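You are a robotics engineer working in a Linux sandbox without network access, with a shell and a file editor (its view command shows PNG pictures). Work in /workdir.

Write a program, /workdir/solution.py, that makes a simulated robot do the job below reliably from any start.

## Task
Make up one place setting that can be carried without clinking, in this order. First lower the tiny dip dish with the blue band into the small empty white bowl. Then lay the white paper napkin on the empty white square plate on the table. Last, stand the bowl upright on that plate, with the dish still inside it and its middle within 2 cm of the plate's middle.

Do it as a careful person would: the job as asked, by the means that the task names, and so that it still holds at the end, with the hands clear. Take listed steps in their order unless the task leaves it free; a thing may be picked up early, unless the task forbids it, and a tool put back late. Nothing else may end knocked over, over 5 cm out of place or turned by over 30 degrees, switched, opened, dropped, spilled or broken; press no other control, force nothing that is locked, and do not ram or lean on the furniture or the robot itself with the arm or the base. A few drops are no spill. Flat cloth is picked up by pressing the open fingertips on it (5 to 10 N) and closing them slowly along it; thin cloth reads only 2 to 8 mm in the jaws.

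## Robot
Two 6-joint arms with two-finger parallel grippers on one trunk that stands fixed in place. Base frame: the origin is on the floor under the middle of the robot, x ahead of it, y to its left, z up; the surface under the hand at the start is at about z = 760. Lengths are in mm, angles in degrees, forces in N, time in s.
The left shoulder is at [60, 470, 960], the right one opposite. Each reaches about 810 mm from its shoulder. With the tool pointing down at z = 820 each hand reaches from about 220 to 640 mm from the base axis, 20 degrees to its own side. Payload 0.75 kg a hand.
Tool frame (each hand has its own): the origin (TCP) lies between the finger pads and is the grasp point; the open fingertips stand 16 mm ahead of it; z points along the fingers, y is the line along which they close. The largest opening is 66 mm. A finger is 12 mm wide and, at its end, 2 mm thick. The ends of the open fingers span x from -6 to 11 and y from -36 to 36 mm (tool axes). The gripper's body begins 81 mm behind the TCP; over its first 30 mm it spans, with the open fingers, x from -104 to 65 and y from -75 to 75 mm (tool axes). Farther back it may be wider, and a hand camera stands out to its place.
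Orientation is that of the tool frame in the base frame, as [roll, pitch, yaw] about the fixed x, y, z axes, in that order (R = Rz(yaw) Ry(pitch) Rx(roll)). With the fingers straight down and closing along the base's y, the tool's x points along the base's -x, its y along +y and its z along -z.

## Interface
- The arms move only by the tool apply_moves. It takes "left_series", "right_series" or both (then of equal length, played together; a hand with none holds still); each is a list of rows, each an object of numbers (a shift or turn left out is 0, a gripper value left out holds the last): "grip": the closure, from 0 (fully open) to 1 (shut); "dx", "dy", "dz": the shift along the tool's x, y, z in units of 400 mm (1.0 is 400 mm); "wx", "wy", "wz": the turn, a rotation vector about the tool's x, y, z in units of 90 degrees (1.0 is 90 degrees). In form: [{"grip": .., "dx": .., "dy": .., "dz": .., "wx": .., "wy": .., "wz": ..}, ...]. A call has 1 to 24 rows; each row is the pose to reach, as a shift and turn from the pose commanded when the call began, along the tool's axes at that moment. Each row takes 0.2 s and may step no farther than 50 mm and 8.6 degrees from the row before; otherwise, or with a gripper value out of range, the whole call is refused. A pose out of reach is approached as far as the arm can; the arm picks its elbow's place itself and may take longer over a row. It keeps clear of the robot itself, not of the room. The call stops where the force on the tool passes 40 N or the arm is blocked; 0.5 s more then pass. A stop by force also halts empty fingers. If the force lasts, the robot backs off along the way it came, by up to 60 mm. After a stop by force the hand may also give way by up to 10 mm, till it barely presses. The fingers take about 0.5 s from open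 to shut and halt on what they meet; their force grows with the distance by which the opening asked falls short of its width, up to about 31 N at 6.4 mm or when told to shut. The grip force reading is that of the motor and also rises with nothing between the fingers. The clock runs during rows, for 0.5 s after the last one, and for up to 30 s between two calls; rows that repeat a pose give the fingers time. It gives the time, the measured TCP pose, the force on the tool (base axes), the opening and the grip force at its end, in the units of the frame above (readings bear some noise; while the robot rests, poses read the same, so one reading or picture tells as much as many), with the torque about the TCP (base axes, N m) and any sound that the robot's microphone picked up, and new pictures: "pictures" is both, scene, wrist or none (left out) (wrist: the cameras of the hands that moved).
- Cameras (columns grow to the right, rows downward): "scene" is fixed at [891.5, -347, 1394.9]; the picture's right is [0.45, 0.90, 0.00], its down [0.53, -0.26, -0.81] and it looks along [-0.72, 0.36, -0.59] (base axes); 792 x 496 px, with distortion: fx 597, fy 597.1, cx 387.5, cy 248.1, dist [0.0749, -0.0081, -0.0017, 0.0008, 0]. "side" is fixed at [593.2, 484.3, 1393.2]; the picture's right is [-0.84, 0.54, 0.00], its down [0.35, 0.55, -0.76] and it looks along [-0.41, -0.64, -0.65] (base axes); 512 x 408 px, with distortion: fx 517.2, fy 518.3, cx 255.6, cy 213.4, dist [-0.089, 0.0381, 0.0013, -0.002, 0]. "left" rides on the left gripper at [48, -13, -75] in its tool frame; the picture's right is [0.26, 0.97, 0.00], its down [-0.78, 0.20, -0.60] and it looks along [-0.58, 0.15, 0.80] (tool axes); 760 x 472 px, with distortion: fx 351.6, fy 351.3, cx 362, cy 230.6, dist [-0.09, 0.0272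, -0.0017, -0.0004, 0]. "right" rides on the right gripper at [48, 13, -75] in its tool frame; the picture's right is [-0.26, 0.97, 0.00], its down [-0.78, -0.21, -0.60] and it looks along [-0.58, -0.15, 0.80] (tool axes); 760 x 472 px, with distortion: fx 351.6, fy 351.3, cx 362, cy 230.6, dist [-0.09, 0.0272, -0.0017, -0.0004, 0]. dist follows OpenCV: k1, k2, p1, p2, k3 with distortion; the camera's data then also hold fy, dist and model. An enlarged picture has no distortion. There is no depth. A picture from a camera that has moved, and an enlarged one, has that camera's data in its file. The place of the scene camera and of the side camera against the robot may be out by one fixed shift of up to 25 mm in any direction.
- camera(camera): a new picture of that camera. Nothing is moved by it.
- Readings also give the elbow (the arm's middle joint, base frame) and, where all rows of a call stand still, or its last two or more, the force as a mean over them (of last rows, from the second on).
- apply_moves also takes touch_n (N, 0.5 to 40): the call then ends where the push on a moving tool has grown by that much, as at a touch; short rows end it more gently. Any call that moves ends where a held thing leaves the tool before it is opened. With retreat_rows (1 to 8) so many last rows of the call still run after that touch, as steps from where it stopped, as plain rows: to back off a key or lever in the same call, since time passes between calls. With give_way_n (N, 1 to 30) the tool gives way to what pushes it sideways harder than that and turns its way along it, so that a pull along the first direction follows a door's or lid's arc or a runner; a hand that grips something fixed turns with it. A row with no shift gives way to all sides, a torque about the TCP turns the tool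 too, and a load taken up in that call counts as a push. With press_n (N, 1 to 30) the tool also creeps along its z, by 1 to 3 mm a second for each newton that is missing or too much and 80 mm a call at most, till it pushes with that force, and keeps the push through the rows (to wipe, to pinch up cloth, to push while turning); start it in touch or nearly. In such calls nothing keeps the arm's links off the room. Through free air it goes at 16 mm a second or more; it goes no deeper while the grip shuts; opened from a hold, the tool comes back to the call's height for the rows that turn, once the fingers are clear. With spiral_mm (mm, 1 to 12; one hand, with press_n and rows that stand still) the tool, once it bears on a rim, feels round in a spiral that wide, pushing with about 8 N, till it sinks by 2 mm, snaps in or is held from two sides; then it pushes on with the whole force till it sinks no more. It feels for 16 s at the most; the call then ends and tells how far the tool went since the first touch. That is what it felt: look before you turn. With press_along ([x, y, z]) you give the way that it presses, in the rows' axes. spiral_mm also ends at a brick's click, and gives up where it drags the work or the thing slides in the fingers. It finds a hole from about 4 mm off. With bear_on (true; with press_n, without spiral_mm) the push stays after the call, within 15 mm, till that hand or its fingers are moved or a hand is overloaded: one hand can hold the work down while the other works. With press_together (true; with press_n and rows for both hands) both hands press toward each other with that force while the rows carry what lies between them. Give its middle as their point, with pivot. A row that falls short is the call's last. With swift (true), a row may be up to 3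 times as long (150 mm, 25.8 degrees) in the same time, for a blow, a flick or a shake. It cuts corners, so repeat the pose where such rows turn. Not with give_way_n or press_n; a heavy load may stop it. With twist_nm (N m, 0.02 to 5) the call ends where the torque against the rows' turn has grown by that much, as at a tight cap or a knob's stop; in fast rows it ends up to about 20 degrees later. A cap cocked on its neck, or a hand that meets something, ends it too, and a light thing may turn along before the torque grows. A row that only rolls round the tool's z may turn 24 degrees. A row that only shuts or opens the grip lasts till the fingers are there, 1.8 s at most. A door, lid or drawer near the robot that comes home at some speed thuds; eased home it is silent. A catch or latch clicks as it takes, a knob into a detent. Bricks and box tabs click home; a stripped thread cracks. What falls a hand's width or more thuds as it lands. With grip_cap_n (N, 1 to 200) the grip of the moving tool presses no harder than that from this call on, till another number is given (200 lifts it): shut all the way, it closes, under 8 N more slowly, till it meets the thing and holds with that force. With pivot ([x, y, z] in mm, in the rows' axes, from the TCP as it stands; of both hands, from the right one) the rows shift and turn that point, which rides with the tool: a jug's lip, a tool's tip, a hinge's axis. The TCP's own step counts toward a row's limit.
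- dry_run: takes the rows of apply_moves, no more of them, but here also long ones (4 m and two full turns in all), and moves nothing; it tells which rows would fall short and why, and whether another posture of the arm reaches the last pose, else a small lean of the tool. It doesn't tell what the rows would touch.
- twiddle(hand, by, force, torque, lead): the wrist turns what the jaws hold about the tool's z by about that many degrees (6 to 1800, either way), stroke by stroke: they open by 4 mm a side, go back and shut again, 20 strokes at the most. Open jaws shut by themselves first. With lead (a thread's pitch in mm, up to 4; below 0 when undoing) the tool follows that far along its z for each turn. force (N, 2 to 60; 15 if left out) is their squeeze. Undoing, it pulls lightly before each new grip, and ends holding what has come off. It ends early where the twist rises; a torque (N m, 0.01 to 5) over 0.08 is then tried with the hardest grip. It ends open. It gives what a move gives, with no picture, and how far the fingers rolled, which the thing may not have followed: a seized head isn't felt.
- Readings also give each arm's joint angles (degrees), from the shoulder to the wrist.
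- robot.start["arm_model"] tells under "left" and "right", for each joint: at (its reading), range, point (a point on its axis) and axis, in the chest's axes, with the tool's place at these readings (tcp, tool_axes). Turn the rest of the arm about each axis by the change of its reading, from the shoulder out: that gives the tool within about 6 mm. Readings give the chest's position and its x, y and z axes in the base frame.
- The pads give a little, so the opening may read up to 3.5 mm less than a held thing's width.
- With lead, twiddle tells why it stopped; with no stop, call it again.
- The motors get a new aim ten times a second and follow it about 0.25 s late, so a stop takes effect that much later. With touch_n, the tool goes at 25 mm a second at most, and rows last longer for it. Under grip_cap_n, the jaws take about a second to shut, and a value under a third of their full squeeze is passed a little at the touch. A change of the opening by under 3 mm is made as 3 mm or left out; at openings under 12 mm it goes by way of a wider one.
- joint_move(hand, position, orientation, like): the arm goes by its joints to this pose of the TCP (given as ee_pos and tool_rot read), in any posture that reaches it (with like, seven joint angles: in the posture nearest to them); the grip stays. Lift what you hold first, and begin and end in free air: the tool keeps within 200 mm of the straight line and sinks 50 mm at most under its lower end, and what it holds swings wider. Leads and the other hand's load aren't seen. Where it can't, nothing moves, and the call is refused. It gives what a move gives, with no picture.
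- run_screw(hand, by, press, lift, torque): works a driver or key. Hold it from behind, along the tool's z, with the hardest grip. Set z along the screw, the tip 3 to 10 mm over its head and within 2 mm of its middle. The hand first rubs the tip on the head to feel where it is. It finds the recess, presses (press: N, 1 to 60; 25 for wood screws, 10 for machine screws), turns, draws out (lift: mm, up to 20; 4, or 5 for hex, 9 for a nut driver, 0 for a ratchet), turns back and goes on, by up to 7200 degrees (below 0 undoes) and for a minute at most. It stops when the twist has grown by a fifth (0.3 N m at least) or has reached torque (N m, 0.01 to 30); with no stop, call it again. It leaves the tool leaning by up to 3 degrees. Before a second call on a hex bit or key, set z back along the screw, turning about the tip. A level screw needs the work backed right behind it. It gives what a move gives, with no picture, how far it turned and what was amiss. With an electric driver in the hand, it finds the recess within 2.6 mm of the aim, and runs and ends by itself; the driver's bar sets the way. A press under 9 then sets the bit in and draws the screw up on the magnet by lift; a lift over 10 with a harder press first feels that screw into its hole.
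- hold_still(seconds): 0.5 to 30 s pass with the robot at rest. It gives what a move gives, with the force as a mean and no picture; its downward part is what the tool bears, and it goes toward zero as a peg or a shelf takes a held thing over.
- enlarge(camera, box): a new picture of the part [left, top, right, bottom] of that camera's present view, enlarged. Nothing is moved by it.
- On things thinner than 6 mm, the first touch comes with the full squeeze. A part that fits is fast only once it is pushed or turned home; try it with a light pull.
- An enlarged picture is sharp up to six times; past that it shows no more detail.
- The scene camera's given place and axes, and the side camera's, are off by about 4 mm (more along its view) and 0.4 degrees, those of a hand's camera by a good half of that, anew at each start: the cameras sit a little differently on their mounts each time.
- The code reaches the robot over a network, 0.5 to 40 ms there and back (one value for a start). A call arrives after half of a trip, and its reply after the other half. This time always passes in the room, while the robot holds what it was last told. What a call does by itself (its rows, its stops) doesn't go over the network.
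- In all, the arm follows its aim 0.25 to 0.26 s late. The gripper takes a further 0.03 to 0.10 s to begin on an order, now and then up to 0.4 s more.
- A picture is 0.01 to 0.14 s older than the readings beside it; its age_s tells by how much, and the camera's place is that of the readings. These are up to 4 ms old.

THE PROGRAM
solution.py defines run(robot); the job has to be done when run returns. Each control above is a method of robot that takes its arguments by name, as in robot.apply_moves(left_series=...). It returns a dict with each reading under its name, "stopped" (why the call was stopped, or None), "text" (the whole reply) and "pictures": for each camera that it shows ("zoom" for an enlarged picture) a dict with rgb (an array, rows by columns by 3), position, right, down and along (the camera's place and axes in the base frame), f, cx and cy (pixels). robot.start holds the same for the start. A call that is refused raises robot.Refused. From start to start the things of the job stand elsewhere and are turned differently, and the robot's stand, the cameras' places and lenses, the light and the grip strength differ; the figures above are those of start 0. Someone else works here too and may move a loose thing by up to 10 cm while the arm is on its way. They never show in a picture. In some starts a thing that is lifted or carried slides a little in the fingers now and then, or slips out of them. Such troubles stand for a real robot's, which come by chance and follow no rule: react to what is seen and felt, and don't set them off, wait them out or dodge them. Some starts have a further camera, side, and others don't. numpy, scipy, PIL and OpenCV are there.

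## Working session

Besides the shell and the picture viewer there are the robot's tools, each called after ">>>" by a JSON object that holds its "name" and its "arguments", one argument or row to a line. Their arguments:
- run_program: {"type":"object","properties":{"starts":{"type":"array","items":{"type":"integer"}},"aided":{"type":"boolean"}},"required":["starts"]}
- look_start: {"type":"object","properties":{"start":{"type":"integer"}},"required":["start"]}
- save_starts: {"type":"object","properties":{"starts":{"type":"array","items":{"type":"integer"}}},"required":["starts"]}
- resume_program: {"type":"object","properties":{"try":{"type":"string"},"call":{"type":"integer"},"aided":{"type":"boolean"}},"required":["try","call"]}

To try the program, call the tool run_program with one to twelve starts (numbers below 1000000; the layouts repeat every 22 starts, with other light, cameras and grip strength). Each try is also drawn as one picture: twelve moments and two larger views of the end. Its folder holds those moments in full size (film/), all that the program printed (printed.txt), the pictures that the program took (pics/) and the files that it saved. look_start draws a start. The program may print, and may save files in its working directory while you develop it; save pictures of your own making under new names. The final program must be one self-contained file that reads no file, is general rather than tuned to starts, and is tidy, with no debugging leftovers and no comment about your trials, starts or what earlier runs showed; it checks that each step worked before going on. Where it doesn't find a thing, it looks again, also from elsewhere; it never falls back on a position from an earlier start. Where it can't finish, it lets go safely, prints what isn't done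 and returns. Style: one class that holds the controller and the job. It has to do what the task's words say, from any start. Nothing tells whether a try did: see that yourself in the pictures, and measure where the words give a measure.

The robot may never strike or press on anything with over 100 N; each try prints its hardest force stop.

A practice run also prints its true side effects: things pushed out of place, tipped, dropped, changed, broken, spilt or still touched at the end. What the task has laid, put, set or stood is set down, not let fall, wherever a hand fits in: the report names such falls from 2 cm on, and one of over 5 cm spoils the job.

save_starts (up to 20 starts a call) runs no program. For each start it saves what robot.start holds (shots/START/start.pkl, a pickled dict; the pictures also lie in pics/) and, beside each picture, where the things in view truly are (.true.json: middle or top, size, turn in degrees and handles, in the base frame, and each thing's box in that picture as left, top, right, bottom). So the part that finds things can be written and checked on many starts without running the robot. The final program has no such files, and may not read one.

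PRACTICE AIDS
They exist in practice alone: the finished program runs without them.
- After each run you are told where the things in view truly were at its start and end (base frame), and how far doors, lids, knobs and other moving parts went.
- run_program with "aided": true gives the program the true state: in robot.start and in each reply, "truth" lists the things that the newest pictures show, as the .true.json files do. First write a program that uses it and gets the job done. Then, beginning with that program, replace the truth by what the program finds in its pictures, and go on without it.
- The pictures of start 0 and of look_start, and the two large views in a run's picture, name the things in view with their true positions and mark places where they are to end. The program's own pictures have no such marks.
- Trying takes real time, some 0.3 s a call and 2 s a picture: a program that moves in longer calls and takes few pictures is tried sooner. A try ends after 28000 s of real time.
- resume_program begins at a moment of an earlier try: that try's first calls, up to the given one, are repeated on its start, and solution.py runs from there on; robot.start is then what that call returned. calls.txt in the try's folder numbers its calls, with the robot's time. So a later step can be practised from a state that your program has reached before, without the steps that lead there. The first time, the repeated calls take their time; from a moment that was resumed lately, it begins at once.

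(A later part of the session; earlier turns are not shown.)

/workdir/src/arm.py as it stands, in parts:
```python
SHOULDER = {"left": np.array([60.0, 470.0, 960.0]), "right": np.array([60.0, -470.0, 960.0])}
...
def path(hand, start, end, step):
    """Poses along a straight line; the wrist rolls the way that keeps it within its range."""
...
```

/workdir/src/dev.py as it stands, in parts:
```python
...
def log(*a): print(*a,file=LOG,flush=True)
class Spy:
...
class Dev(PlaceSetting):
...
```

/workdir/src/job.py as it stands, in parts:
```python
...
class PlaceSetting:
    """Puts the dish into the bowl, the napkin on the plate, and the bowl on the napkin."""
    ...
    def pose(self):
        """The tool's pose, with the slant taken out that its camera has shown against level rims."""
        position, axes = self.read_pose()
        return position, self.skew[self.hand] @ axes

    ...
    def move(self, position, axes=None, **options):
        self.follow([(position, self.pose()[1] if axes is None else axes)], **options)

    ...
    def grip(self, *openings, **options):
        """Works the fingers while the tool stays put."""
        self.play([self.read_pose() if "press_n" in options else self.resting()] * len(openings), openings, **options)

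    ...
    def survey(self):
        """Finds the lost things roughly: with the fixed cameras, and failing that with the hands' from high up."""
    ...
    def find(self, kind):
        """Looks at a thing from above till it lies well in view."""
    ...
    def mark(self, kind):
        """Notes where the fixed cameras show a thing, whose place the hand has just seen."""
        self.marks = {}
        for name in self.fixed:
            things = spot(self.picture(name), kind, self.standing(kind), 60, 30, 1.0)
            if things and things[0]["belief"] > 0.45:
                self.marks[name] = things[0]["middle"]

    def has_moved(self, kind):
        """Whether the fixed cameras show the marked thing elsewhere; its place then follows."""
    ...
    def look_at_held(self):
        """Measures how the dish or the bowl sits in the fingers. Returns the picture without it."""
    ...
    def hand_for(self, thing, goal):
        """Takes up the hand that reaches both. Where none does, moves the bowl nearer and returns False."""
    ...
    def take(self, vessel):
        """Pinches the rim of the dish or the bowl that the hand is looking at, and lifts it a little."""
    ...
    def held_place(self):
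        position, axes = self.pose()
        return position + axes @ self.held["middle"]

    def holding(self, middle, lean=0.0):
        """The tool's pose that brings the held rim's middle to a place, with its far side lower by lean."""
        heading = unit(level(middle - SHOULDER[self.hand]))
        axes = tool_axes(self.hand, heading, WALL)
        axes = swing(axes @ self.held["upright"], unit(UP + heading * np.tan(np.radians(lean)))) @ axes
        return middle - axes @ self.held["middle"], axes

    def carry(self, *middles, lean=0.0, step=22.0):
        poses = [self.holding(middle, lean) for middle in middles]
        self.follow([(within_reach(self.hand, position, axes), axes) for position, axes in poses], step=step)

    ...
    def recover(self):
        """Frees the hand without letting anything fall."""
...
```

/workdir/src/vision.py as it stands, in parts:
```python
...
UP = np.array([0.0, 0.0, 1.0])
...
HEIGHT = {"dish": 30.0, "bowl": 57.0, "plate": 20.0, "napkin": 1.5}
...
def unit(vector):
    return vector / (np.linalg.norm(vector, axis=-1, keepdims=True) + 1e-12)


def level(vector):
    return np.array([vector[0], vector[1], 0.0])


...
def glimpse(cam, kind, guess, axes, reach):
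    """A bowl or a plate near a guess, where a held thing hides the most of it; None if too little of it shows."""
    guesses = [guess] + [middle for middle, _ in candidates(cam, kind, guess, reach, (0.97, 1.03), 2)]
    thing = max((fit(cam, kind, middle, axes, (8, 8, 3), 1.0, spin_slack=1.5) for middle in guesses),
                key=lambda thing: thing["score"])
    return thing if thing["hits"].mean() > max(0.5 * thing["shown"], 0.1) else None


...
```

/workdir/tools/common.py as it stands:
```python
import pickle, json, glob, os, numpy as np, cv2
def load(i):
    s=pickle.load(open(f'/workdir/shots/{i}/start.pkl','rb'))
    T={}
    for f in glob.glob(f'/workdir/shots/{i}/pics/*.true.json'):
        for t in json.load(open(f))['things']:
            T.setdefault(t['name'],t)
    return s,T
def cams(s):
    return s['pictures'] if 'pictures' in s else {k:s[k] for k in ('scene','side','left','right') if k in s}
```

>>> {"name": "run_program", "arguments": {
  "starts": [0,14],
  "aided": true
}}

```text
start 0: the program ran to its end; ended at 137 s after 96 calls; force stops 0; side effects: none; picture: runs/017_start0/film.png
truly, at the start (base frame, mm): dip dish middle [514.0, 39.0, 775.0], turned -154.0 degrees; small bowl middle [364.0, 113.0, 788.0], turned -164.0 degrees; paper napkin middle [390.0, -340.0, 761.0], its own corners [[329.0, -305.0, 760.0], [349.0, -397.0, 760.0], [445.0, -379.0, 760.0], [427.0, -286.0, 761.0]], 100% lying open; plate at the table edge middle [335.0, -156.0, 770.0], turned 84.0 degrees; wrapper roller handle middle [259.0, 270.0, 817.0], turned to -0.0 degrees (shut 0.0, open 30.0); dough disc middle [412.0, 328.0, 765.0]; wrapper roller middle [241.0, 394.0, 780.0], turned to 0.0 degrees (shut 0.0, open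 360.0); dough disc middle [347.0, 405.0, 765.0]
truly, at the end (base frame, mm): dip dish middle [333.0, -172.0, 795.0], turned -180.0 degrees; small bowl middle [333.0, -172.0, 797.0], turned -180.0 degrees; paper napkin middle [337.0, -169.0, 771.0], its own corners [[288.0, -213.0, 770.0], [367.0, -212.0, 786.0], [395.0, -136.0, 776.0], [306.0, -144.0, 768.0]], 83% lying open; plate at the table edge middle [335.0, -172.0, 770.0], turned 82.0 degrees; wrapper roller handle middle [259.0, 270.0, 817.0], turned to -0.0 degrees (shut 0.0, open 30.0); chopsticks middle [460.0, -660.0, 764.0], turned -2.0 degrees; teaspoon middle [500.0, -580.0, 767.0], turned -10.0 degrees; wrapper roller middle [241.0, 394.0, 780.0], turned to 0.0 degrees (shut 0.0, open 360.0); dough disc middle [412.0, 328.0, 765.0]; dough disc middle [347.0, 405.0, 765.0]
truly, parts that move: wrapper roller handle turns from 0 (shut) to 30 (open) degrees: -0 at the start, -0 to -0 on the way, -0 at the end; wrapper roller turns from 0 (shut) to 360 (open) degrees: 0 at the start, 0 to 0 on the way, 0 at the end; wrapper roller swivel turns from 0 (shut) to 360 (open) degrees: 0 at the start, 0 to 0 on the way, 0 at the end

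start 14: the program ran to its end; ended at 149 s after 94 calls; force stops 0; side effects: none; picture: runs/017_start14/film.png
truly, at the start (base frame, mm): dip dish middle [661.0, -161.0, 775.0], turned -14.0 degrees; small bowl middle [406.0, 1.0, 788.0], turned -83.0 degrees; paper napkin middle [390.0, -440.0, 761.0], its own corners [[329.0, -405.0, 760.0], [349.0, -497.0, 760.0], [445.0, -479.0, 760.0], [427.0, -386.0, 761.0]], 100% lying open; plate at the table edge middle [415.0, -214.0, 770.0], turned -178.0 degrees; wrapper roller handle middle [259.0, 170.0, 817.0], turned to -0.0 degrees (shut 0.0, open 30.0); dough disc middle [412.0, 228.0, 765.0]; wrapper roller middle [241.0, 294.0, 780.0], turned to 0.0 degrees (shut 0.0, open 360.0); dough disc middle [347.0, 305.0, 765.0]; dumpling middle [705.0, -434.0, 774.0]; flour bowl middle [727.0, 33.0, 790.0], turned -90.0 degrees; dumpling middle [714.0, -507.0, 773.0]; dumpling middle [743.0, -428.0, 773.0]; teaspoon middle [500.0, -680.0, 767.0], turned -10.0 degrees
truly, at the end (base frame, mm): dip dish middle [408.0, -201.0, 800.0], turned 53.0 degrees; small bowl middle [399.0, -203.0, 797.0], turned -44.0 degrees; paper napkin middle [414.0, -208.0, 771.0], its own corners [[377.0, -161.0, 770.0], [365.0, -233.0, 789.0], [454.0, -261.0, 773.0], [459.0, -167.0, 773.0]], 90% lying open; plate at the table edge middle [404.0, -214.0, 770.0], turned -178.0 degrees; wrapper roller handle middle [259.0, 170.0, 817.0], turned to -0.0 degrees (shut 0.0, open 30.0); wrapper roller middle [241.0, 294.0, 780.0], turned to 0.0 degrees (shut 0.0, open 360.0); dough disc middle [412.0, 228.0, 765.0]; dough disc middle [347.0, 305.0, 765.0]; teaspoon middle [500.0, -680.0, 767.0], turned -10.0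 degrees; chopsticks middle [460.0, -760.0, 764.0], turned -2.0 degrees; wrapper roller swivel middle [226.0, 429.0, 781.0], turned to 0.0 degrees (shut 0.0, open 360.0)
truly, parts that move: wrapper roller handle turns from 0 (shut) to 30 (open) degrees: -0 at the start, -0 to -0 on the way, -0 at the end; wrapper roller turns from 0 (shut) to 360 (open) degrees: 0 at the start, 0 to 0 on the way, 0 at the end; wrapper roller swivel turns from 0 (shut) to 360 (open) degrees: 0 at the start, 0 to 0 on the way, 0 at the end
```

```bash
cd /workdir && tools/lg runs/017_start14/log.txt | grep -v -e scene_ -e side_ | cut -c1-120; python3 - <<'E'
import re,numpy as np,glob
for f in sorted(glob.glob('/workdir/runs/017_*/mov.txt')):
    R=[l.split() for l in open(f)]
    E=np.array([[float(x) for x in r[10:13]] for r in R]); print(f,len(R),'rms',np.sqrt((E**2).mean(0)).round(1))
    for r,e in zip(R,E):
        if np.abs(e).max()>4.5: print('  ',' '.join(r))
E
```

```text
[0 t0] right survey 
 {'bowl': array([390.1, 17.7, 817. ]), 'dish': array([655., -146., 790.]), 'napkin': array([379.6, -427.1, 761.5]), 'pla
[6 t10] left nest_dish 
 09_r_bowl b0.85 s0.85 v0.83 [407.3 1.1 819.7] lean 3.0 T:bowl [406 1 788] tilt 0
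 10_r_dish b0.00 s0.19 v1.00 [405.8 -9. 804.2] lean 6.3 T:dish [661 -161 775] tilt 0
 13_r_dish b0.88 s0.88 v0.99 [665.3 -165.2 796.9] lean 1.8 T:dish [661 -161 775] tilt 0
[12 t25] right take dish
 14_r_dish b0.87 s0.87 v0.74 [663.7 -167. 796.1] lean 0.8 T:dish [661 -161 775] tilt 0
 15_r_dish b0.00 s0.88 v0.70 [663.4 -166.5 795.3] lean 0.1 T:dish [661 -161 775] tilt 0
 rim_in_fingers [3.2 12.1] w 24.1
 16_r_dish b0.00 s0.90 v0.54 [670.4 -167.8 830.7] lean 3.1 T:dish [667 -163 813] tilt 2
 rim_in_fingers [0.8 7. ] w 3.2
 held [4.3 -40.8 19.1] [1. -25.8 -96.6] gf 33.0
[21 t34] right lower_dish 
 18_r_dish b0.00 s0.94 v0.54 [512.7 -69.7 835.9] lean 7.0 T:dish [509 -66 815] tilt 6
 rim_in_fingers [0.5 12.8] w 3.2
 held [4.5 -39.2 14.7] [3.5 -28.9 -95.7] gf 32.7
 21_r_dish b0.00 s0.90 v0.53 [410.6 -0.6 865.4] lean 9.6 T:dish [408 1 845] tilt 8
 rim_in_fingers [0.9 12.8] w 3.2
 held [4.2 -38.9 14.6] [2.8 -28.6 -95.8] gf 33.8
 22_r_bowl b0.00 s0.36 v0.30 [408.4 0.9 814.9] lean 0.1 T:bowl [406 1 788] tilt 0
 23_r_dish b0.00 s0.94 v0.54 [411.4 5.6 820.1] lean 8.7 T:dish [408 7 801] tilt 8
 rim_in_fingers [0.2 10.7] w 3.2
 held [4.5 -39.8 16.1] [3.3 -27.2 -96.2] gf 33.3
 24_r_bowl b0.00 s0.82 v0.46 [408.8 1.3 818. ] lean 0.5 T:bowl [407 4 788] tilt 0
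[30 t46] right release 
[32 t49] right nest_dish 
 25_l_bowl b0.80 s0.80 v0.89 [413. 3.8 813.4] lean 1.3 T:bowl [408 3 788] tilt 0
 26_l_dish b0.00 s0.89 v0.92 [410.5 2.1 802.8] lean 18.1 T:dish [405 -1 789] tilt 18
[36 t57] left lay_napkin 
 27_r_plate b0.89 s0.89 v0.74 [418.2 -214.2 781.8] lean 0.6 T:plate [415 -214 770] tilt 0
 30_r_napkin b0.76 s0.76 v0.95 [391.5 -442.5 766.7] lean 0.0 T:[390 -440 761] top 764.0 open 1.0
[43 t66] right take_napkin napkin
 31_r_napkin b0.00 s0.72 v0.69 [389. -443.9 766.8] lean 0.0 T:[390 -440 761] top 764.0 open 1.0
 touch_down -8.754690269601838 w 32.0
 napkin w 1.4
[52 t85] right 
 touch_down -4.0142055998518344 w 1.4
[61 t106] right lay_napkin 
 paper [11.2 3.1 -10.3] size 0.88 T:[414 -212 772] top 781.0 open 0.92 T:plate [404 -214 770] tilt 0
 35_r_plate b0.85 s0.85 v0.88 [405.6 -214. 782. ] lean 0.1 T:plate [404 -214 770] tilt 0
[64 t108] right stand_bowl 
 36_r_plate b0.84 s0.84 v0.89 [405.5 -213.5 782.1] lean 0.0 T:plate [404 -214 770] tilt 0
 37_r_bowl b0.23 s0.23 v1.00 [413.9 -213.3 835.8] lean 1.4 T:bowl [408 3 788] tilt 0
 40_r_bowl b0.85 s0.85 v0.89 [410.9 0.5 817.6] lean 1.0 T:bowl [408 3 788] tilt 0
 41_r_dish b0.00 s0.87 v1.00 [411.5 0.3 807.2] lean 17.7 T:dish [405 -1 789] tilt 18
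[70 t113] right take bowl
 42_r_dish b0.00 s0.87 v1.00 [411.5 0.3 807.2] lean 17.7 T:dish [405 -1 789] tilt 18
 43_r_bowl b0.70 s0.70 v0.75 [408.3 -2.2 814.6] lean 2.1 T:bowl [408 3 788] tilt 0
 44_r_bowl b0.00 s0.72 v0.67 [409. -2.4 813.4] lean 0.1 T:bowl [408 3 788] tilt 0
 rim_in_fingers [0.9 11.7] w 20.9
 45_r_bowl b0.00 s0.64 v0.54 [407.5 -7.7 848.5] lean 1.6 T:bowl [407 -2 824] tilt 2
 rim_in_fingers [2.4 14.6] w 3.6
 held [5.8 -53.5 13.3] [-2.4 -23.4 -97.2] gf 33.2
[79 t125] right lower_bowl 
 47_r_bowl b0.00 s0.72 v0.54 [404.3 -215. 856.8] lean 1.3 T:bowl [400 -211 827] tilt 2
 rim_in_fingers [1.7 17.1] w 3.6
 held [6. -52.6 11.6] [-1.1 -24.8 -96.9] gf 32.8
 49_r_plate b0.00 s0.20 v0.09 [404.3 -217.6 782.1] lean 0.0 T:plate [404 -214 770] tilt 0
 touch_down 5.322740751668107 w 3.6
[86 t136] right release 
[88 t140] right stand_bowl 
 51_r_plate b0.79 s0.79 v0.89 [402.3 -208.7 784.4] lean 1.5 T:plate [404 -214 770] tilt 0
 52_r_bowl b0.76 s0.76 v1.00 [400.4 -200.1 825.7] lean 0.5 T:bowl [399 -203 797] tilt 0
 53_r_dish b0.00 s0.92 v1.00 [401.5 -200.8 815.4] lean 24.9 T:dish [408 -201 800] tilt 28
END [True, True, True] 144.7 real 281
FINAL T:dish [408 -201 800] tilt 28 T:bowl [399 -203 797] tilt 0 T:plate [404 -214 770] tilt 0 T:[414 -208 771] top 789.
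/workdir/runs/017_start0/mov.txt 41 rms [1.2 0.9 1.5]
/workdir/runs/017_start14/mov.txt 41 rms [1.3 1.  1.7]
   7 r None 35 1 1 D509 dq2 52.0 err -4.8 2.1 -3.2 ms 0.17 0.03
   88 r None 5 0 0 D370 dq2 -6.4 err 2.2 0.3 4.9 ms 0.07 -0.04
```

```bash
cd /workdir && grep -h -e FINAL -e "_dish.*tilt" runs/017_start0/log.txt | tail -5 | cut -c1-130; cat > src/exp_rel.py <<'E'

SETS={'A':(10,4,10.5,(6,6,10,10,10)),'B':(4,4,8.5,(7,7,7,7)),'C':(0,4,6,(7,7,7,7)),'D':(-3,3,3,(8,8,8,8))}
def lower_dish(self):
    lean,far,deep,opens=SETS[PICK]
    bowl, here = self.place["bowl"], self.held_place()
    over = bowl + UP * (HEIGHT["dish"] + 15)
    self.carry(np.r_[self.held_place()[:2], over[2]], over, lean=lean)
    def tr(tag):
        self.robot.camera(camera=self.hand); T=self.robot.truth; d,b=T['dip dish'],T['small bowl']; h=unit(level(bowl-SHOULDER[self.hand])); e=np.array(d['centre'])-b['centre']
        log('##',PICK,tag,'far %.0f side %.0f z %.0f tilt %s bowl'%(e@h,e@np.cross(UP,h),e[2],d.get('tilt')),b['centre'],b.get('tilt'))
    for height, reach in ((15, 25), (0, 5)):
        seen = glimpse(self.look_at_held(), "bowl", bowl, np.eye(3), reach)
        if seen is None: return False
        self.place["bowl"] = bowl = seen["middle"]
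        seat = bowl + unit(level(bowl - SHOULDER[self.hand])) * far - UP * deep
        if height:
            self.carry(seat + UP * 45, seat + UP * height, lean=lean, step=6)
    tr('above')
    position, axes = self.holding(seat, lean)
    self.move(position, axes, step=3, free=False); tr('down ')
    self.held=None; self.grip(*opens); tr('open ')
    position, axes = self.pose()
    self.move(position - axes[:, 2] * 34, step=5, free=False); tr('out  ')
    return True
PlaceSetting.lower_dish=lower_dish
def run(robot):
    global PICK
    x=[t for t in robot.start['truth'] if t['name']=='small bowl'][0]['centre']
    PICK=ORDER[int(x[0])%len(ORDER)]
    s=CUR[0]=Dev(Spy(robot)); s.lost={'dish','bowl'}; s.survey()
    for _ in range(3):
        try:
            s.hand_for('dish','bowl'); s.find('bowl'); s.mark('bowl'); s.take(s.find('dish')); s.has_moved('bowl'); s.lower_dish(); break
        except RuntimeError: s.recover()
E
python3 - <<'E'
import sys; sys.path.insert(0,'/workdir/tools')
from common import *
for i in range(22):
    s,T=load(i); c=lambda n: T[n]['centre'][:2] if n in T else None
    print(i,*[c(n) and tuple(int(v) for v in c(n)) for n in('dip dish','small bowl','plate at the table edge','paper napkin')],'side' in s['pictures'])
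E
```

```text
   27_l_dish b0.00 s0.91 v1.00 [356.6 115.8 801.6] lean 2.8 T:dish [362 118 787] tilt 4
   42_r_dish b0.00 s0.80 v0.92 [365.1 119.  798.9] lean 5.5 T:dish [362 118 787] tilt 4
   43_r_dish b0.00 s0.80 v0.92 [365.1 119.  798.9] lean 5.5 T:dish [362 118 787] tilt 4
   54_r_dish b0.00 s0.98 v1.00 [ 336.8 -175.8  807.7] lean 1.2 T:dish [ 333 -172  795] tilt 0
FINAL T:dish [ 333 -172  795] tilt 0 T:bowl [ 333 -172  797] tilt 0 T:plate [ 335 -172  770] tilt 0 T:[ 337 -169  771] top 786.0 o
0 (514, 39) (364, 113) (335, -156) (390, -340) True
1 (662, -168) (433, 80) (420, -200) (440, -390) True
2 (556, 144) (355, 161) (398, -68) (440, -240) True
3 (558, -11) (281, 63) (358, -142) (390, -340) True
4 (644, -332) (254, -224) (352, -436) (390, -640) True
5 (589, -200) (417, 119) (363, -151) (440, -390) True
6 (568, -110) (422, 139) (340, -160) (390, -340) True
7 (512, -120) (390, 131) (308, -102) (390, -340) True
8 (531, 22) (388, 74) (345, -145) (390, -340) True
9 (555, -80) (377, 71) (357, -158) (440, -340) True
10 (563, 117) (311, 124) (378, -87) (440, -290) True
11 (613, -107) (339, 9) (407, -203) (440, -390) True
12 (614, 108) (373, 120) (420, -50) (440, -240) True
13 (579, -174) (449, 17) (391, -186) (390, -440) True
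14 (661, -161) (406, 1) (415, -214) (390, -440) True
15 (533, 49) (321, 127) (396, -161) (390, -340) True
16 (601, 98) (445, 108) (386, -115) (440, -290) True
17 (554, -151) (499, 101) (311, -145) (390, -340) True
18 (525, 28) (269, 39) (318, -164) (390, -340) True
19 (557, 16) (289, 0) (336, -177) (390, -340) True
20 (588, -32) (354, 78) (324, -152) (390, -340) True
21 (601, -54) (365, 126) (337, -155) (390, -340) True
```

```bash
cd /workdir && (cat src/vision.py src/arm.py src/job.py src/dev.py src/exp_rel.py; echo "ORDER='ABCD'") > solution.py
```

```text
(no output)
```

>>> {"name": "run_program", "arguments": {
  "starts": [8,3,9,14,20,4,2,11],
  "aided": true
}}

```text
start 8: the program ran to its end; ended at 90 s after 77 calls; force stops 0; side effects: none; picture: runs/018_start8/film.png
truly, at the start (base frame, mm): dip dish middle [531.0, 22.0, 775.0], turned 41.0 degrees; small bowl middle [388.0, 74.0, 788.0], turned -25.0 degrees; paper napkin middle [390.0, -340.0, 761.0], its own corners [[329.0, -305.0, 760.0], [349.0, -397.0, 760.0], [445.0, -379.0, 760.0], [427.0, -286.0, 761.0]], 100% lying open; plate at the table edge middle [345.0, -145.0, 770.0], turned 179.0 degrees; wrapper roller handle middle [259.0, 270.0, 817.0], turned to -0.0 degrees (shut 0.0, open 30.0); dough disc middle [412.0, 328.0, 765.0]; wrapper roller middle [241.0, 394.0, 780.0], turned to 0.0 degrees (shut 0.0, open 360.0); dough disc middle [347.0, 405.0, 765.0]; dumpling middle [705.0, -334.0, 774.0]
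truly, at the end (base frame, mm): dip dish middle [381.0, 80.0, 789.0], turned 44.0 degrees; small bowl middle [383.0, 76.0, 788.0], turned -24.0 degrees; paper napkin middle [390.0, -340.0, 761.0], its own corners [[329.0, -305.0, 760.0], [349.0, -397.0, 760.0], [445.0, -379.0, 760.0], [427.0, -286.0, 761.0]], 100% lying open; plate at the table edge middle [345.0, -145.0, 770.0], turned 179.0 degrees; wrapper roller handle middle [259.0, 270.0, 817.0], turned to -0.0 degrees (shut 0.0, open 30.0); dough disc middle [412.0, 328.0, 765.0]; dough disc middle [347.0, 405.0, 765.0]; wrapper roller middle [241.0, 394.0, 780.0], turned to 0.0 degrees (shut 0.0, open 360.0); chopsticks middle [460.0, -660.0, 764.0], turned -2.0 degrees; flour bowl middle [727.0, 133.0, 790.0], turned -90.0 degrees; teaspoon middle [500.0, -580.0, 767.0], turned -10.0 degrees; dough piece middle [552.0, 471.0, 772.0]; dough piece middle [622.0, 426.0, 772.0]
truly, parts that move: wrapper roller handle turns from 0 (shut) to 30 (open) degrees: -0 at the start, -0 to -0 on the way, -0 at the end; wrapper roller turns from 0 (shut) to 360 (open) degrees: 0 at the start, 0 to 0 on the way, 0 at the end; wrapper roller swivel turns from 0 (shut) to 360 (open) degrees: 0 at the start, 0 to 0 on the way, 0 at the end

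start 3: the program ran to its end; ended at 46 s after 33 calls; force stops 0; side effects: none; picture: runs/018_start3/film.png
truly, at the start (base frame, mm): dip dish middle [558.0, -11.0, 775.0], turned -145.0 degrees; small bowl middle [281.0, 63.0, 788.0], turned 122.0 degrees; paper napkin middle [390.0, -340.0, 761.0], its own corners [[329.0, -305.0, 760.0], [349.0, -397.0, 760.0], [445.0, -379.0, 760.0], [427.0, -286.0, 761.0]], 100% lying open; plate at the table edge middle [358.0, -142.0, 770.0], turned -89.0 degrees; wrapper roller handle middle [258.0, 270.0, 817.0], turned to -0.0 degrees (shut 0.0, open 30.0); dough disc middle [412.0, 328.0, 765.0]; wrapper roller middle [241.0, 394.0, 780.0], turned to 0.0 degrees (shut 0.0, open 360.0); dough disc middle [347.0, 405.0, 765.0]
truly, at the end (base frame, mm): dip dish middle [288.0, 70.0, 789.0], turned -127.0 degrees; small bowl middle [288.0, 75.0, 788.0], turned 121.0 degrees; paper napkin middle [390.0, -340.0, 761.0], its own corners [[329.0, -305.0, 760.0], [349.0, -397.0, 760.0], [445.0, -379.0, 760.0], [427.0, -286.0, 761.0]], 100% lying open; plate at the table edge middle [358.0, -142.0, 770.0], turned -89.0 degrees; wrapper roller handle middle [258.0, 270.0, 817.0], turned to -0.0 degrees (shut 0.0, open 30.0); wrapper roller middle [241.0, 394.0, 780.0], turned to 0.0 degrees (shut 0.0, open 360.0); wrapper roller swivel middle [226.0, 529.0, 781.0], turned to 0.0 degrees (shut 0.0, open 360.0); dough disc middle [347.0, 405.0, 765.0]; dough disc middle [412.0, 328.0, 765.0]; dough piece middle [552.0, 471.0, 772.0]; dough piece middle [566.0, 497.0, 773.0]; finished dumpling wrapper middle [331.0, 738.0, 769.0], its own corners [[302.0, 768.0, 769.0], [303.0, 710.0, 769.0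], [361.0, 708.0, 770.0], [360.0, 767.0, 769.0]], 100% lying open; finished dumpling wrapper middle [336.0, 744.0, 770.0], its own corners [[307.0, 773.0, 770.0], [308.0, 717.0, 770.0], [364.0, 715.0, 770.0], [364.0, 772.0, 771.0]], 100% lying open; finished dumpling wrapper middle [373.0, 746.0, 774.0], its own corners [[346.0, 774.0, 776.0], [345.0, 718.0, 773.0], [404.0, 722.0, 776.0], [401.0, 773.0, 775.0]], 100% lying open; plate of wrappers middle [327.0, 754.0, 770.0], turned -88.0 degrees; finished dumpling wrapper middle [329.0, 760.0, 772.0], its own corners [[298.0, 791.0, 770.0], [298.0, 730.0, 772.0], [361.0, 728.0, 771.0], [360.0, 790.0, 772.0]], 100% lying open
truly, parts that move: wrapper roller handle turns from 0 (shut) to 30 (open) degrees: -0 at the start, -0 to -0 on the way, -0 at the end; wrapper roller turns from 0 (shut) to 360 (open) degrees: 0 at the start, 0 to 0 on the way, 0 at the end; wrapper roller swivel turns from 0 (shut) to 360 (open) degrees: 0 at the start, 0 to 0 on the way, 0 at the end

start 9: the program ran to its end; ended at 43 s after 32 calls; force stops 0; side effects: none; picture: runs/018_start9/film.png
truly, at the start (base frame, mm): dip dish middle [555.0, -80.0, 775.0], turned -135.0 degrees; small bowl middle [377.0, 71.0, 788.0], turned 7.0 degrees; paper napkin middle [440.0, -340.0, 761.0], its own corners [[379.0, -305.0, 760.0], [399.0, -397.0, 760.0], [495.0, -379.0, 760.0], [477.0, -286.0, 761.0]], 100% lying open; plate at the table edge middle [357.0, -158.0, 770.0], turned -160.0 degrees; wrapper roller handle middle [309.0, 270.0, 817.0], turned to -0.0 degrees (shut 0.0, open 30.0); teaspoon middle [550.0, -580.0, 767.0], turned -10.0 degrees; dumpling middle [755.0, -334.0, 774.0]; dough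 disc middle [462.0, 328.0, 765.0]; wrapper roller middle [291.0, 394.0, 780.0], turned to 0.0 degrees (shut 0.0, open 360.0)
truly, at the end (base frame, mm): dip dish middle [373.0, 73.0, 787.0], turned -120.0 degrees; small bowl middle [374.0, 74.0, 788.0], turned 10.0 degrees; paper napkin middle [440.0, -340.0, 761.0], its own corners [[379.0, -305.0, 760.0], [399.0, -397.0, 760.0], [495.0, -379.0, 760.0], [477.0, -286.0, 761.0]], 100% lying open; plate at the table edge middle [357.0, -158.0, 770.0], turned -160.0 degrees; wrapper roller handle middle [309.0, 270.0, 817.0], turned to -0.0 degrees (shut 0.0, open 30.0); wrapper roller middle [291.0, 394.0, 780.0], turned to 0.0 degrees (shut 0.0, open 360.0); wrapper roller swivel middle [276.0, 529.0, 781.0], turned to 0.0 degrees (shut 0.0, open 360.0); dough disc middle [397.0, 405.0, 765.0]; dough disc middle [462.0, 328.0, 765.0]; finished dumpling wrapper middle [381.0, 738.0, 769.0], its own corners [[352.0, 767.0, 769.0], [353.0, 710.0, 769.0], [411.0, 708.0, 770.0], [410.0, 767.0, 769.0]], 100% lying open; finished dumpling wrapper middle [386.0, 744.0, 770.0], its own corners [[358.0, 773.0, 770.0], [358.0, 717.0, 770.0], [415.0, 715.0, 770.0], [414.0, 772.0, 771.0]], 100% lying open; plate of wrappers middle [377.0, 754.0, 770.0], turned -88.0 degrees; finished dumpling wrapper middle [379.0, 760.0, 772.0], its own corners [[348.0, 791.0, 770.0], [348.0, 730.0, 772.0], [411.0, 728.0, 771.0], [410.0, 790.0, 772.0]], 100% lying open; finished dumpling wrapper middle [423.0, 745.0, 774.0], its own corners [[396.0, 773.0, 776.0], [395.0, 718.0, 773.0], [454.0, 722.0, 776.0], [451.0, 773.0, 775.0]], 100% lying open; dough piece middle [602.0, 471.0, 772.0]; dough piece middle [616.0, 497.0, 773.0]
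truly, parts that move: wrapper roller handle turns from 0 (shut) to 30 (open) degrees: -0 at the start, -0 to -0 on the way, -0 at the end; wrapper roller turns from 0 (shut) to 360 (open) degrees: 0 at the start, 0 to 0 on the way, 0 at the end; wrapper roller swivel turns from 0 (shut) to 360 (open) degrees: 0 at the start, 0 to 0 on the way, 0 at the end

start 14: the program ran to its end; ended at 42 s after 32 calls; force stops 0; side effects: none; picture: runs/018_start14/film.png
truly, at the start (base frame, mm): dip dish middle [661.0, -161.0, 775.0], turned -14.0 degrees; small bowl middle [406.0, 1.0, 788.0], turned -83.0 degrees; paper napkin middle [390.0, -440.0, 761.0], its own corners [[329.0, -405.0, 760.0], [349.0, -497.0, 760.0], [445.0, -479.0, 760.0], [427.0, -386.0, 761.0]], 100% lying open; plate at the table edge middle [415.0, -214.0, 770.0], turned -178.0 degrees; wrapper roller handle middle [259.0, 170.0, 817.0], turned to -0.0 degrees (shut 0.0, open 30.0); dough disc middle [412.0, 228.0, 765.0]; wrapper roller middle [241.0, 294.0, 780.0], turned to 0.0 degrees (shut 0.0, open 360.0); dough disc middle [347.0, 305.0, 765.0]; dumpling middle [705.0, -434.0, 774.0]; flour bowl middle [727.0, 33.0, 790.0], turned -90.0 degrees; dumpling middle [714.0, -507.0, 773.0]; dumpling middle [743.0, -428.0, 773.0]; teaspoon middle [500.0, -680.0, 767.0], turned -10.0 degrees
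truly, at the end (base frame, mm): dip dish middle [407.0, -1.0, 789.0], turned 8.0 degrees; small bowl middle [409.0, 2.0, 788.0], turned -86.0 degrees; paper napkin middle [390.0, -440.0, 761.0], its own corners [[329.0, -405.0, 760.0], [349.0, -497.0, 760.0], [445.0, -479.0, 760.0], [427.0, -386.0, 761.0]], 100% lying open; plate at the table edge middle [415.0, -214.0, 770.0], turned -178.0 degrees; wrapper roller handle middle [259.0, 170.0, 817.0], turned to -0.0 degrees (shut 0.0, open 30.0); wrapper roller swivel middle [226.0, 429.0, 781.0], turned to 0.0 degrees (shut 0.0, open 360.0); dough disc middle [412.0, 228.0, 765.0]; wrapper roller middle [241.0, 294.0, 780.0], turned to 0.0 degrees (shut 0.0, open 360.0); dough disc middle [347.0, 305.0, 765.0]; finished dumpling wrapper middle [331.0, 638.0, 769.0], its own corners [[302.0, 668.0, 769.0], [303.0, 610.0, 769.0], [361.0, 608.0, 770.0], [360.0, 667.0, 769.0]], 100% lying open; finished dumpling wrapper middle [336.0, 644.0, 770.0], its own corners [[308.0, 673.0, 770.0], [308.0, 617.0, 770.0], [365.0, 615.0, 770.0], [364.0, 672.0, 771.0]], 100% lying open; plate of wrappers middle [327.0, 654.0, 770.0], turned -88.0 degrees; finished dumpling wrapper middle [329.0, 660.0, 772.0], its own corners [[298.0, 691.0, 770.0], [298.0, 630.0, 772.0], [361.0, 628.0, 771.0], [360.0, 690.0, 772.0]], 100% lying open; finished dumpling wrapper middle [373.0, 645.0, 774.0], its own corners [[346.0, 673.0, 776.0], [345.0, 618.0, 773.0], [404.0, 622.0, 776.0], [401.0, 673.0, 775.0]], 100% lying open; finished dumpling wrapper middle [316.0, 681.0, 771.0], its own corners [[288.0, 710.0, 772.0], [285.0, 652.0, 770.0], [347.0, 656.0, 772.0], [346.0, 709.0, 771.0]], 100% lying open; flour bowl middle [727.0, 33.0, 790.0],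 turned -90.0 degrees
truly, parts that move: wrapper roller handle turns from 0 (shut) to 30 (open) degrees: -0 at the start, -0 to -0 on the way, -0 at the end; wrapper roller turns from 0 (shut) to 360 (open) degrees: 0 at the start, 0 to 0 on the way, 0 at the end; wrapper roller swivel turns from 0 (shut) to 360 (open) degrees: 0 at the start, 0 to 0 on the way, 0 at the end

start 20: the program ran to its end; ended at 42 s after 31 calls; force stops 0; side effects: none; picture: runs/018_start20/film.png
truly, at the start (base frame, mm): dip dish middle [588.0, -32.0, 775.0], turned 104.0 degrees; small bowl middle [354.0, 78.0, 788.0], turned 31.0 degrees; paper napkin middle [390.0, -340.0, 761.0], its own corners [[329.0, -305.0, 760.0], [349.0, -397.0, 760.0], [445.0, -379.0, 760.0], [427.0, -286.0, 761.0]], 100% lying open; plate at the table edge middle [324.0, -152.0, 770.0], turned 166.0 degrees; wrapper roller handle middle [259.0, 270.0, 817.0], turned to -0.0 degrees (shut 0.0, open 30.0); dough disc middle [412.0, 328.0, 765.0]; wrapper roller middle [241.0, 394.0, 780.0], turned to 0.0 degrees (shut 0.0, open 360.0); dough disc middle [347.0, 405.0, 765.0]
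truly, at the end (base frame, mm): dip dish middle [353.0, 73.0, 789.0], turned 124.0 degrees; small bowl middle [356.0, 77.0, 788.0], turned 27.0 degrees; paper napkin middle [390.0, -340.0, 761.0], its own corners [[329.0, -305.0, 760.0], [349.0, -397.0, 760.0], [445.0, -379.0, 760.0], [427.0, -286.0, 761.0]], 100% lying open; plate at the table edge middle [324.0, -152.0, 770.0], turned 166.0 degrees; wrapper roller handle middle [259.0, 270.0, 817.0], turned to -0.0 degrees (shut 0.0, open 30.0); wrapper roller middle [241.0, 394.0, 780.0], turned to 0.0 degrees (shut 0.0, open 360.0); wrapper roller swivel middle [226.0, 529.0, 781.0], turned to 0.0 degrees (shut 0.0, open 360.0); dough disc middle [347.0, 405.0, 765.0]; dough disc middle [412.0, 328.0, 765.0]; dough piece middle [552.0, 471.0, 772.0]; dough piece middle [566.0, 497.0, 773.0]; finished dumpling wrapper middle [331.0, 738.0, 769.0], its own corners [[302.0, 768.0, 769.0], [303.0, 710.0, 769.0], [361.0, 708.0, 770.0], [360.0, 767.0, 769.0]], 100% lying open; finished dumpling wrapper middle [336.0, 744.0, 770.0], its own corners [[308.0, 773.0, 770.0], [308.0, 717.0, 770.0], [365.0, 715.0, 770.0], [364.0, 772.0, 771.0]], 100% lying open; finished dumpling wrapper middle [373.0, 745.0, 774.0], its own corners [[346.0, 773.0, 776.0], [345.0, 718.0, 773.0], [404.0, 722.0, 776.0], [401.0, 773.0, 775.0]], 100% lying open; plate of wrappers middle [327.0, 754.0, 770.0], turned -88.0 degrees; finished dumpling wrapper middle [329.0, 760.0, 772.0], its own corners [[298.0, 791.0, 770.0], [298.0, 730.0, 772.0], [361.0, 728.0, 771.0], [360.0, 790.0, 772.0]], 100% lying open
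truly, parts that move: wrapper roller handle turns from 0 (shut) to 30 (open) degrees: -0 at the start, -0 to -0 on the way, -0 at the end; wrapper roller turns from 0 (shut) to 360 (open) degrees: 0 at the start, 0 to 0 on the way, 0 at the end; wrapper roller swivel turns from 0 (shut) to 360 (open) degrees: 0 at the start, 0 to 0 on the way, 0 at the end

start 4: the program ran to its end; ended at 42 s after 31 calls; force stops 0; side effects: none; picture: runs/018_start4/film.png
truly, at the start (base frame, mm): dip dish middle [644.0, -332.0, 775.0], turned 83.0 degrees; small bowl middle [254.0, -224.0, 788.0], turned 78.0 degrees; paper napkin middle [390.0, -640.0, 761.0], its own corners [[329.0, -605.0, 760.0], [349.0, -697.0, 760.0], [445.0, -679.0, 760.0], [427.0, -586.0, 761.0]], 100% lying open; plate at the table edge middle [352.0, -436.0, 770.0], turned 121.0 degrees; wrapper roller handle middle [258.0, -30.0, 817.0], turned to -0.0 degrees (shut 0.0, open 30.0); wrapper roller middle [241.0, 94.0, 780.0], turned to 0.0 degrees (shut 0.0, open 360.0); dough disc middle [412.0, 28.0, 765.0]; dough disc middle [347.0, 105.0, 765.0]; wrapper roller swivel middle [226.0, 229.0, 781.0], turned to 0.0 degrees (shut 0.0, open 360.0); dough piece middle [552.0, 171.0, 772.0]; dough piece middle [566.0, 197.0, 773.0]; dough piece middle [622.0, 126.0, 772.0]; dough piece middle [608.0, 183.0, 771.0]
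truly, at the end (base frame, mm): dip dish middle [254.0, -224.0, 789.0], turned 119.0 degrees; small bowl middle [255.0, -222.0, 788.0], turned 78.0 degrees; paper napkin middle [390.0, -640.0, 761.0], its own corners [[329.0, -605.0, 760.0], [349.0, -697.0, 760.0], [445.0, -679.0, 760.0], [427.0, -586.0, 761.0]], 100% lying open; plate at the table edge middle [352.0, -436.0, 770.0], turned 121.0 degrees; wrapper roller handle middle [258.0, -30.0, 817.0], turned to -0.0 degrees (shut 0.0, open 30.0); finished dumpling wrapper middle [329.0, 460.0, 772.0], its own corners [[298.0, 491.0, 770.0], [298.0, 430.0, 772.0], [361.0, 428.0, 771.0], [360.0, 490.0, 772.0]], 100% lying open; finished dumpling wrapper middle [316.0, 481.0, 771.0], its own corners [[288.0, 510.0, 772.0], [285.0, 452.0, 770.0], [347.0, 456.0, 772.0], [346.0, 509.0, 771.0]], 100% lying open; plate of wrappers middle [327.0, 454.0, 770.0], turned -88.0 degrees; finished dumpling wrapper middle [336.0, 444.0, 770.0], its own corners [[307.0, 473.0, 770.0], [308.0, 417.0, 770.0], [364.0, 415.0, 770.0], [364.0, 472.0, 771.0]], 100% lying open; finished dumpling wrapper middle [331.0, 438.0, 769.0], its own corners [[302.0, 468.0, 769.0], [303.0, 410.0, 769.0], [361.0, 408.0, 770.0], [360.0, 467.0, 769.0]], 100% lying open; finished dumpling wrapper middle [373.0, 446.0, 774.0], its own corners [[346.0, 474.0, 776.0], [345.0, 418.0, 773.0], [404.0, 422.0, 776.0], [401.0, 473.0, 775.0]], 100% lying open; finished dumpling wrapper middle [358.0, 501.0, 772.0], its own corners [[331.0, 531.0, 775.0], [330.0, 469.0, 770.0], [388.0, 476.0, 771.0], [388.0, 528.0, 779.0]], 100% lying open; wrapper roller swivel middle [226.0, 229.0, 781.0], turned to 0.0 degrees (shut 0.0, open 360.0); dough disc middle [412.0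, 28.0, 765.0]; wrapper roller middle [241.0, 94.0, 780.0], turned to 0.0 degrees (shut 0.0, open 360.0); dough disc middle [347.0, 105.0, 765.0]
truly, parts that move: wrapper roller handle turns from 0 (shut) to 30 (open) degrees: -0 at the start, -0 to -0 on the way, -0 at the end; wrapper roller turns from 0 (shut) to 360 (open) degrees: 0 at the start, 0 to 0 on the way, 0 at the end; wrapper roller swivel turns from 0 (shut) to 360 (open) degrees: 0 at the start, 0 to 0 on the way, 0 at the end

start 2: the program ran to its end; ended at 41 s after 32 calls; force stops 0; side effects: none; picture: runs/018_start2/film.png
truly, at the start (base frame, mm): dip dish middle [556.0, 144.0, 775.0], turned -7.0 degrees; small bowl middle [355.0, 161.0, 788.0], turned 150.0 degrees; paper napkin middle [440.0, -240.0, 761.0], its own corners [[379.0, -205.0, 760.0], [399.0, -297.0, 760.0], [495.0, -279.0, 760.0], [477.0, -186.0, 761.0]], 100% lying open; plate at the table edge middle [398.0, -68.0, 770.0], turned -171.0 degrees; wrapper roller handle middle [308.0, 370.0, 817.0], turned to -0.0 degrees (shut 0.0, open 30.0); dough disc middle [462.0, 428.0, 765.0]; wrapper roller middle [291.0, 494.0, 780.0], turned to 0.0 degrees (shut 0.0, open 360.0); dough disc middle [397.0, 505.0, 765.0]
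truly, at the end (base frame, mm): dip dish middle [352.0, 162.0, 788.0], turned -10.0 degrees; small bowl middle [353.0, 160.0, 788.0], turned 147.0 degrees; paper napkin middle [440.0, -240.0, 761.0], its own corners [[379.0, -205.0, 760.0], [399.0, -297.0, 760.0], [495.0, -279.0, 760.0], [477.0, -186.0, 761.0]], 100% lying open; plate at the table edge middle [398.0, -68.0, 770.0], turned -171.0 degrees; wrapper roller handle middle [308.0, 370.0, 817.0], turned to -0.0 degrees (shut 0.0, open 30.0); dough disc middle [462.0, 428.0, 765.0]; wrapper roller middle [291.0, 494.0, 780.0], turned to 0.0 degrees (shut 0.0, open 360.0); chopsticks middle [510.0, -560.0, 764.0], turned -2.0 degrees; dough disc middle [397.0, 505.0, 765.0]; teaspoon middle [550.0, -480.0, 767.0], turned -10.0 degrees
truly, parts that move: wrapper roller handle turns from 0 (shut) to 30 (open) degrees: -0 at the start, -0 to -0 on the way, -0 at the end; wrapper roller turns from 0 (shut) to 360 (open) degrees: 0 at the start, 0 to 0 on the way, 0 at the end; wrapper roller swivel turns from 0 (shut) to 360 (open) degrees: 0 at the start, 0 to 0 on the way, 0 at the end

start 11: the program ran to its end; ended at 66 s after 56 calls; force stops 0; side effects: none; picture: runs/018_start11/film.png
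truly, at the start (base frame, mm): dip dish middle [613.0, -107.0, 775.0], turned 163.0 degrees; small bowl middle [339.0, 9.0, 788.0], turned 93.0 degrees; paper napkin middle [440.0, -390.0, 761.0], its own corners [[379.0, -355.0, 760.0], [399.0, -447.0, 760.0], [495.0, -429.0, 760.0], [477.0, -336.0, 761.0]], 100% lying open; plate at the table edge middle [407.0, -203.0, 770.0], turned 88.0 degrees; wrapper roller handle middle [309.0, 220.0, 817.0], turned to -0.0 degrees (shut 0.0, open 30.0); wrapper roller middle [291.0, 344.0, 780.0], turned to 0.0 degrees (shut 0.0, open 360.0); dough disc middle [462.0, 278.0, 765.0]; dough disc middle [397.0, 355.0, 765.0]
truly, at the end (base frame, mm): dip dish middle [341.0, 8.0, 789.0], turned 179.0 degrees; small bowl middle [342.0, 12.0, 788.0], turned 96.0 degrees; paper napkin middle [440.0, -390.0, 761.0], its own corners [[379.0, -355.0, 760.0], [399.0, -447.0, 760.0], [495.0, -429.0, 760.0], [477.0, -336.0, 761.0]], 100% lying open; plate at the table edge middle [410.0, -138.0, 770.0], turned 88.0 degrees; wrapper roller swivel middle [276.0, 479.0, 781.0], turned to 0.0 degrees (shut 0.0, open 360.0); wrapper roller handle middle [309.0, 220.0, 817.0], turned to -0.0 degrees (shut 0.0, open 30.0); wrapper roller middle [291.0, 344.0, 780.0], turned to 0.0 degrees (shut 0.0, open 360.0); dough disc middle [397.0, 355.0, 765.0]; dough disc middle [462.0, 278.0, 765.0]; finished dumpling wrapper middle [381.0, 688.0, 769.0], its own corners [[352.0, 717.0, 769.0], [353.0, 660.0, 769.0], [411.0, 658.0, 770.0], [410.0, 717.0, 769.0]], 100% lying open; finished dumpling wrapper middle [386.0, 694.0, 770.0], its own corners [[358.0, 723.0, 770.0], [358.0, 667.0, 770.0], [415.0, 665.0, 770.0], [414.0, 722.0, 771.0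]], 100% lying open; plate of wrappers middle [377.0, 704.0, 770.0], turned -88.0 degrees; finished dumpling wrapper middle [379.0, 710.0, 772.0], its own corners [[348.0, 741.0, 770.0], [348.0, 680.0, 772.0], [411.0, 678.0, 771.0], [410.0, 740.0, 772.0]], 100% lying open; finished dumpling wrapper middle [423.0, 695.0, 774.0], its own corners [[396.0, 723.0, 776.0], [395.0, 668.0, 773.0], [454.0, 672.0, 776.0], [451.0, 723.0, 775.0]], 100% lying open; finished dumpling wrapper middle [366.0, 731.0, 771.0], its own corners [[338.0, 760.0, 772.0], [335.0, 702.0, 770.0], [397.0, 706.0, 772.0], [396.0, 759.0, 771.0]], 100% lying open; dough piece middle [602.0, 421.0, 772.0]
truly, parts that move: wrapper roller handle turns from 0 (shut) to 30 (open) degrees: -0 at the start, -0 to -0 on the way, -0 at the end; wrapper roller turns from 0 (shut) to 360 (open) degrees: 0 at the start, 0 to 0 on the way, 0 at the end; wrapper roller swivel turns from 0 (shut) to 360 (open) degrees: 0 at the start, 0 to 0 on the way, 0 at the end
```

```bash
cd /workdir && for d in runs/018_*; do echo $d; grep -h -e '##' -e SETBACK -e STOP -e SOUND $d/log.txt | cut -c1-130; grep rim_in $d/log.txt | tail -1; done
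```

```text
runs/018_start11
   STOP 23 stopped in row 6 (right hand): the held thing left the tool; the commanded pose is now the measured one
!!!! SETBACK stopped in row 6 (right hand): the held thing left the tool; the commanded pose is now the measured one ()
    rim_in_fingers [1.3 8.8] w 2.0
runs/018_start14
    rim_in_fingers [ 0.1 10.9] w 3.2
runs/018_start2
    rim_in_fingers [ 0.1 10.4] w 2.0
runs/018_start20
    rim_in_fingers [ 0.3 10.7] w 2.3
runs/018_start3
    rim_in_fingers [ 0.3 13.6] w 1.9
runs/018_start4
    rim_in_fingers [0.1 5.6] w 1.9
runs/018_start8
!!!! SETBACK the dish is gone from under the fingers ()
!!!! SETBACK the dish hangs by too little of its rim ()
    rim_in_fingers [ 0.8 13.3] w 2.8
runs/018_start9
    rim_in_fingers [ 0.2 14.2] w 2.9
```

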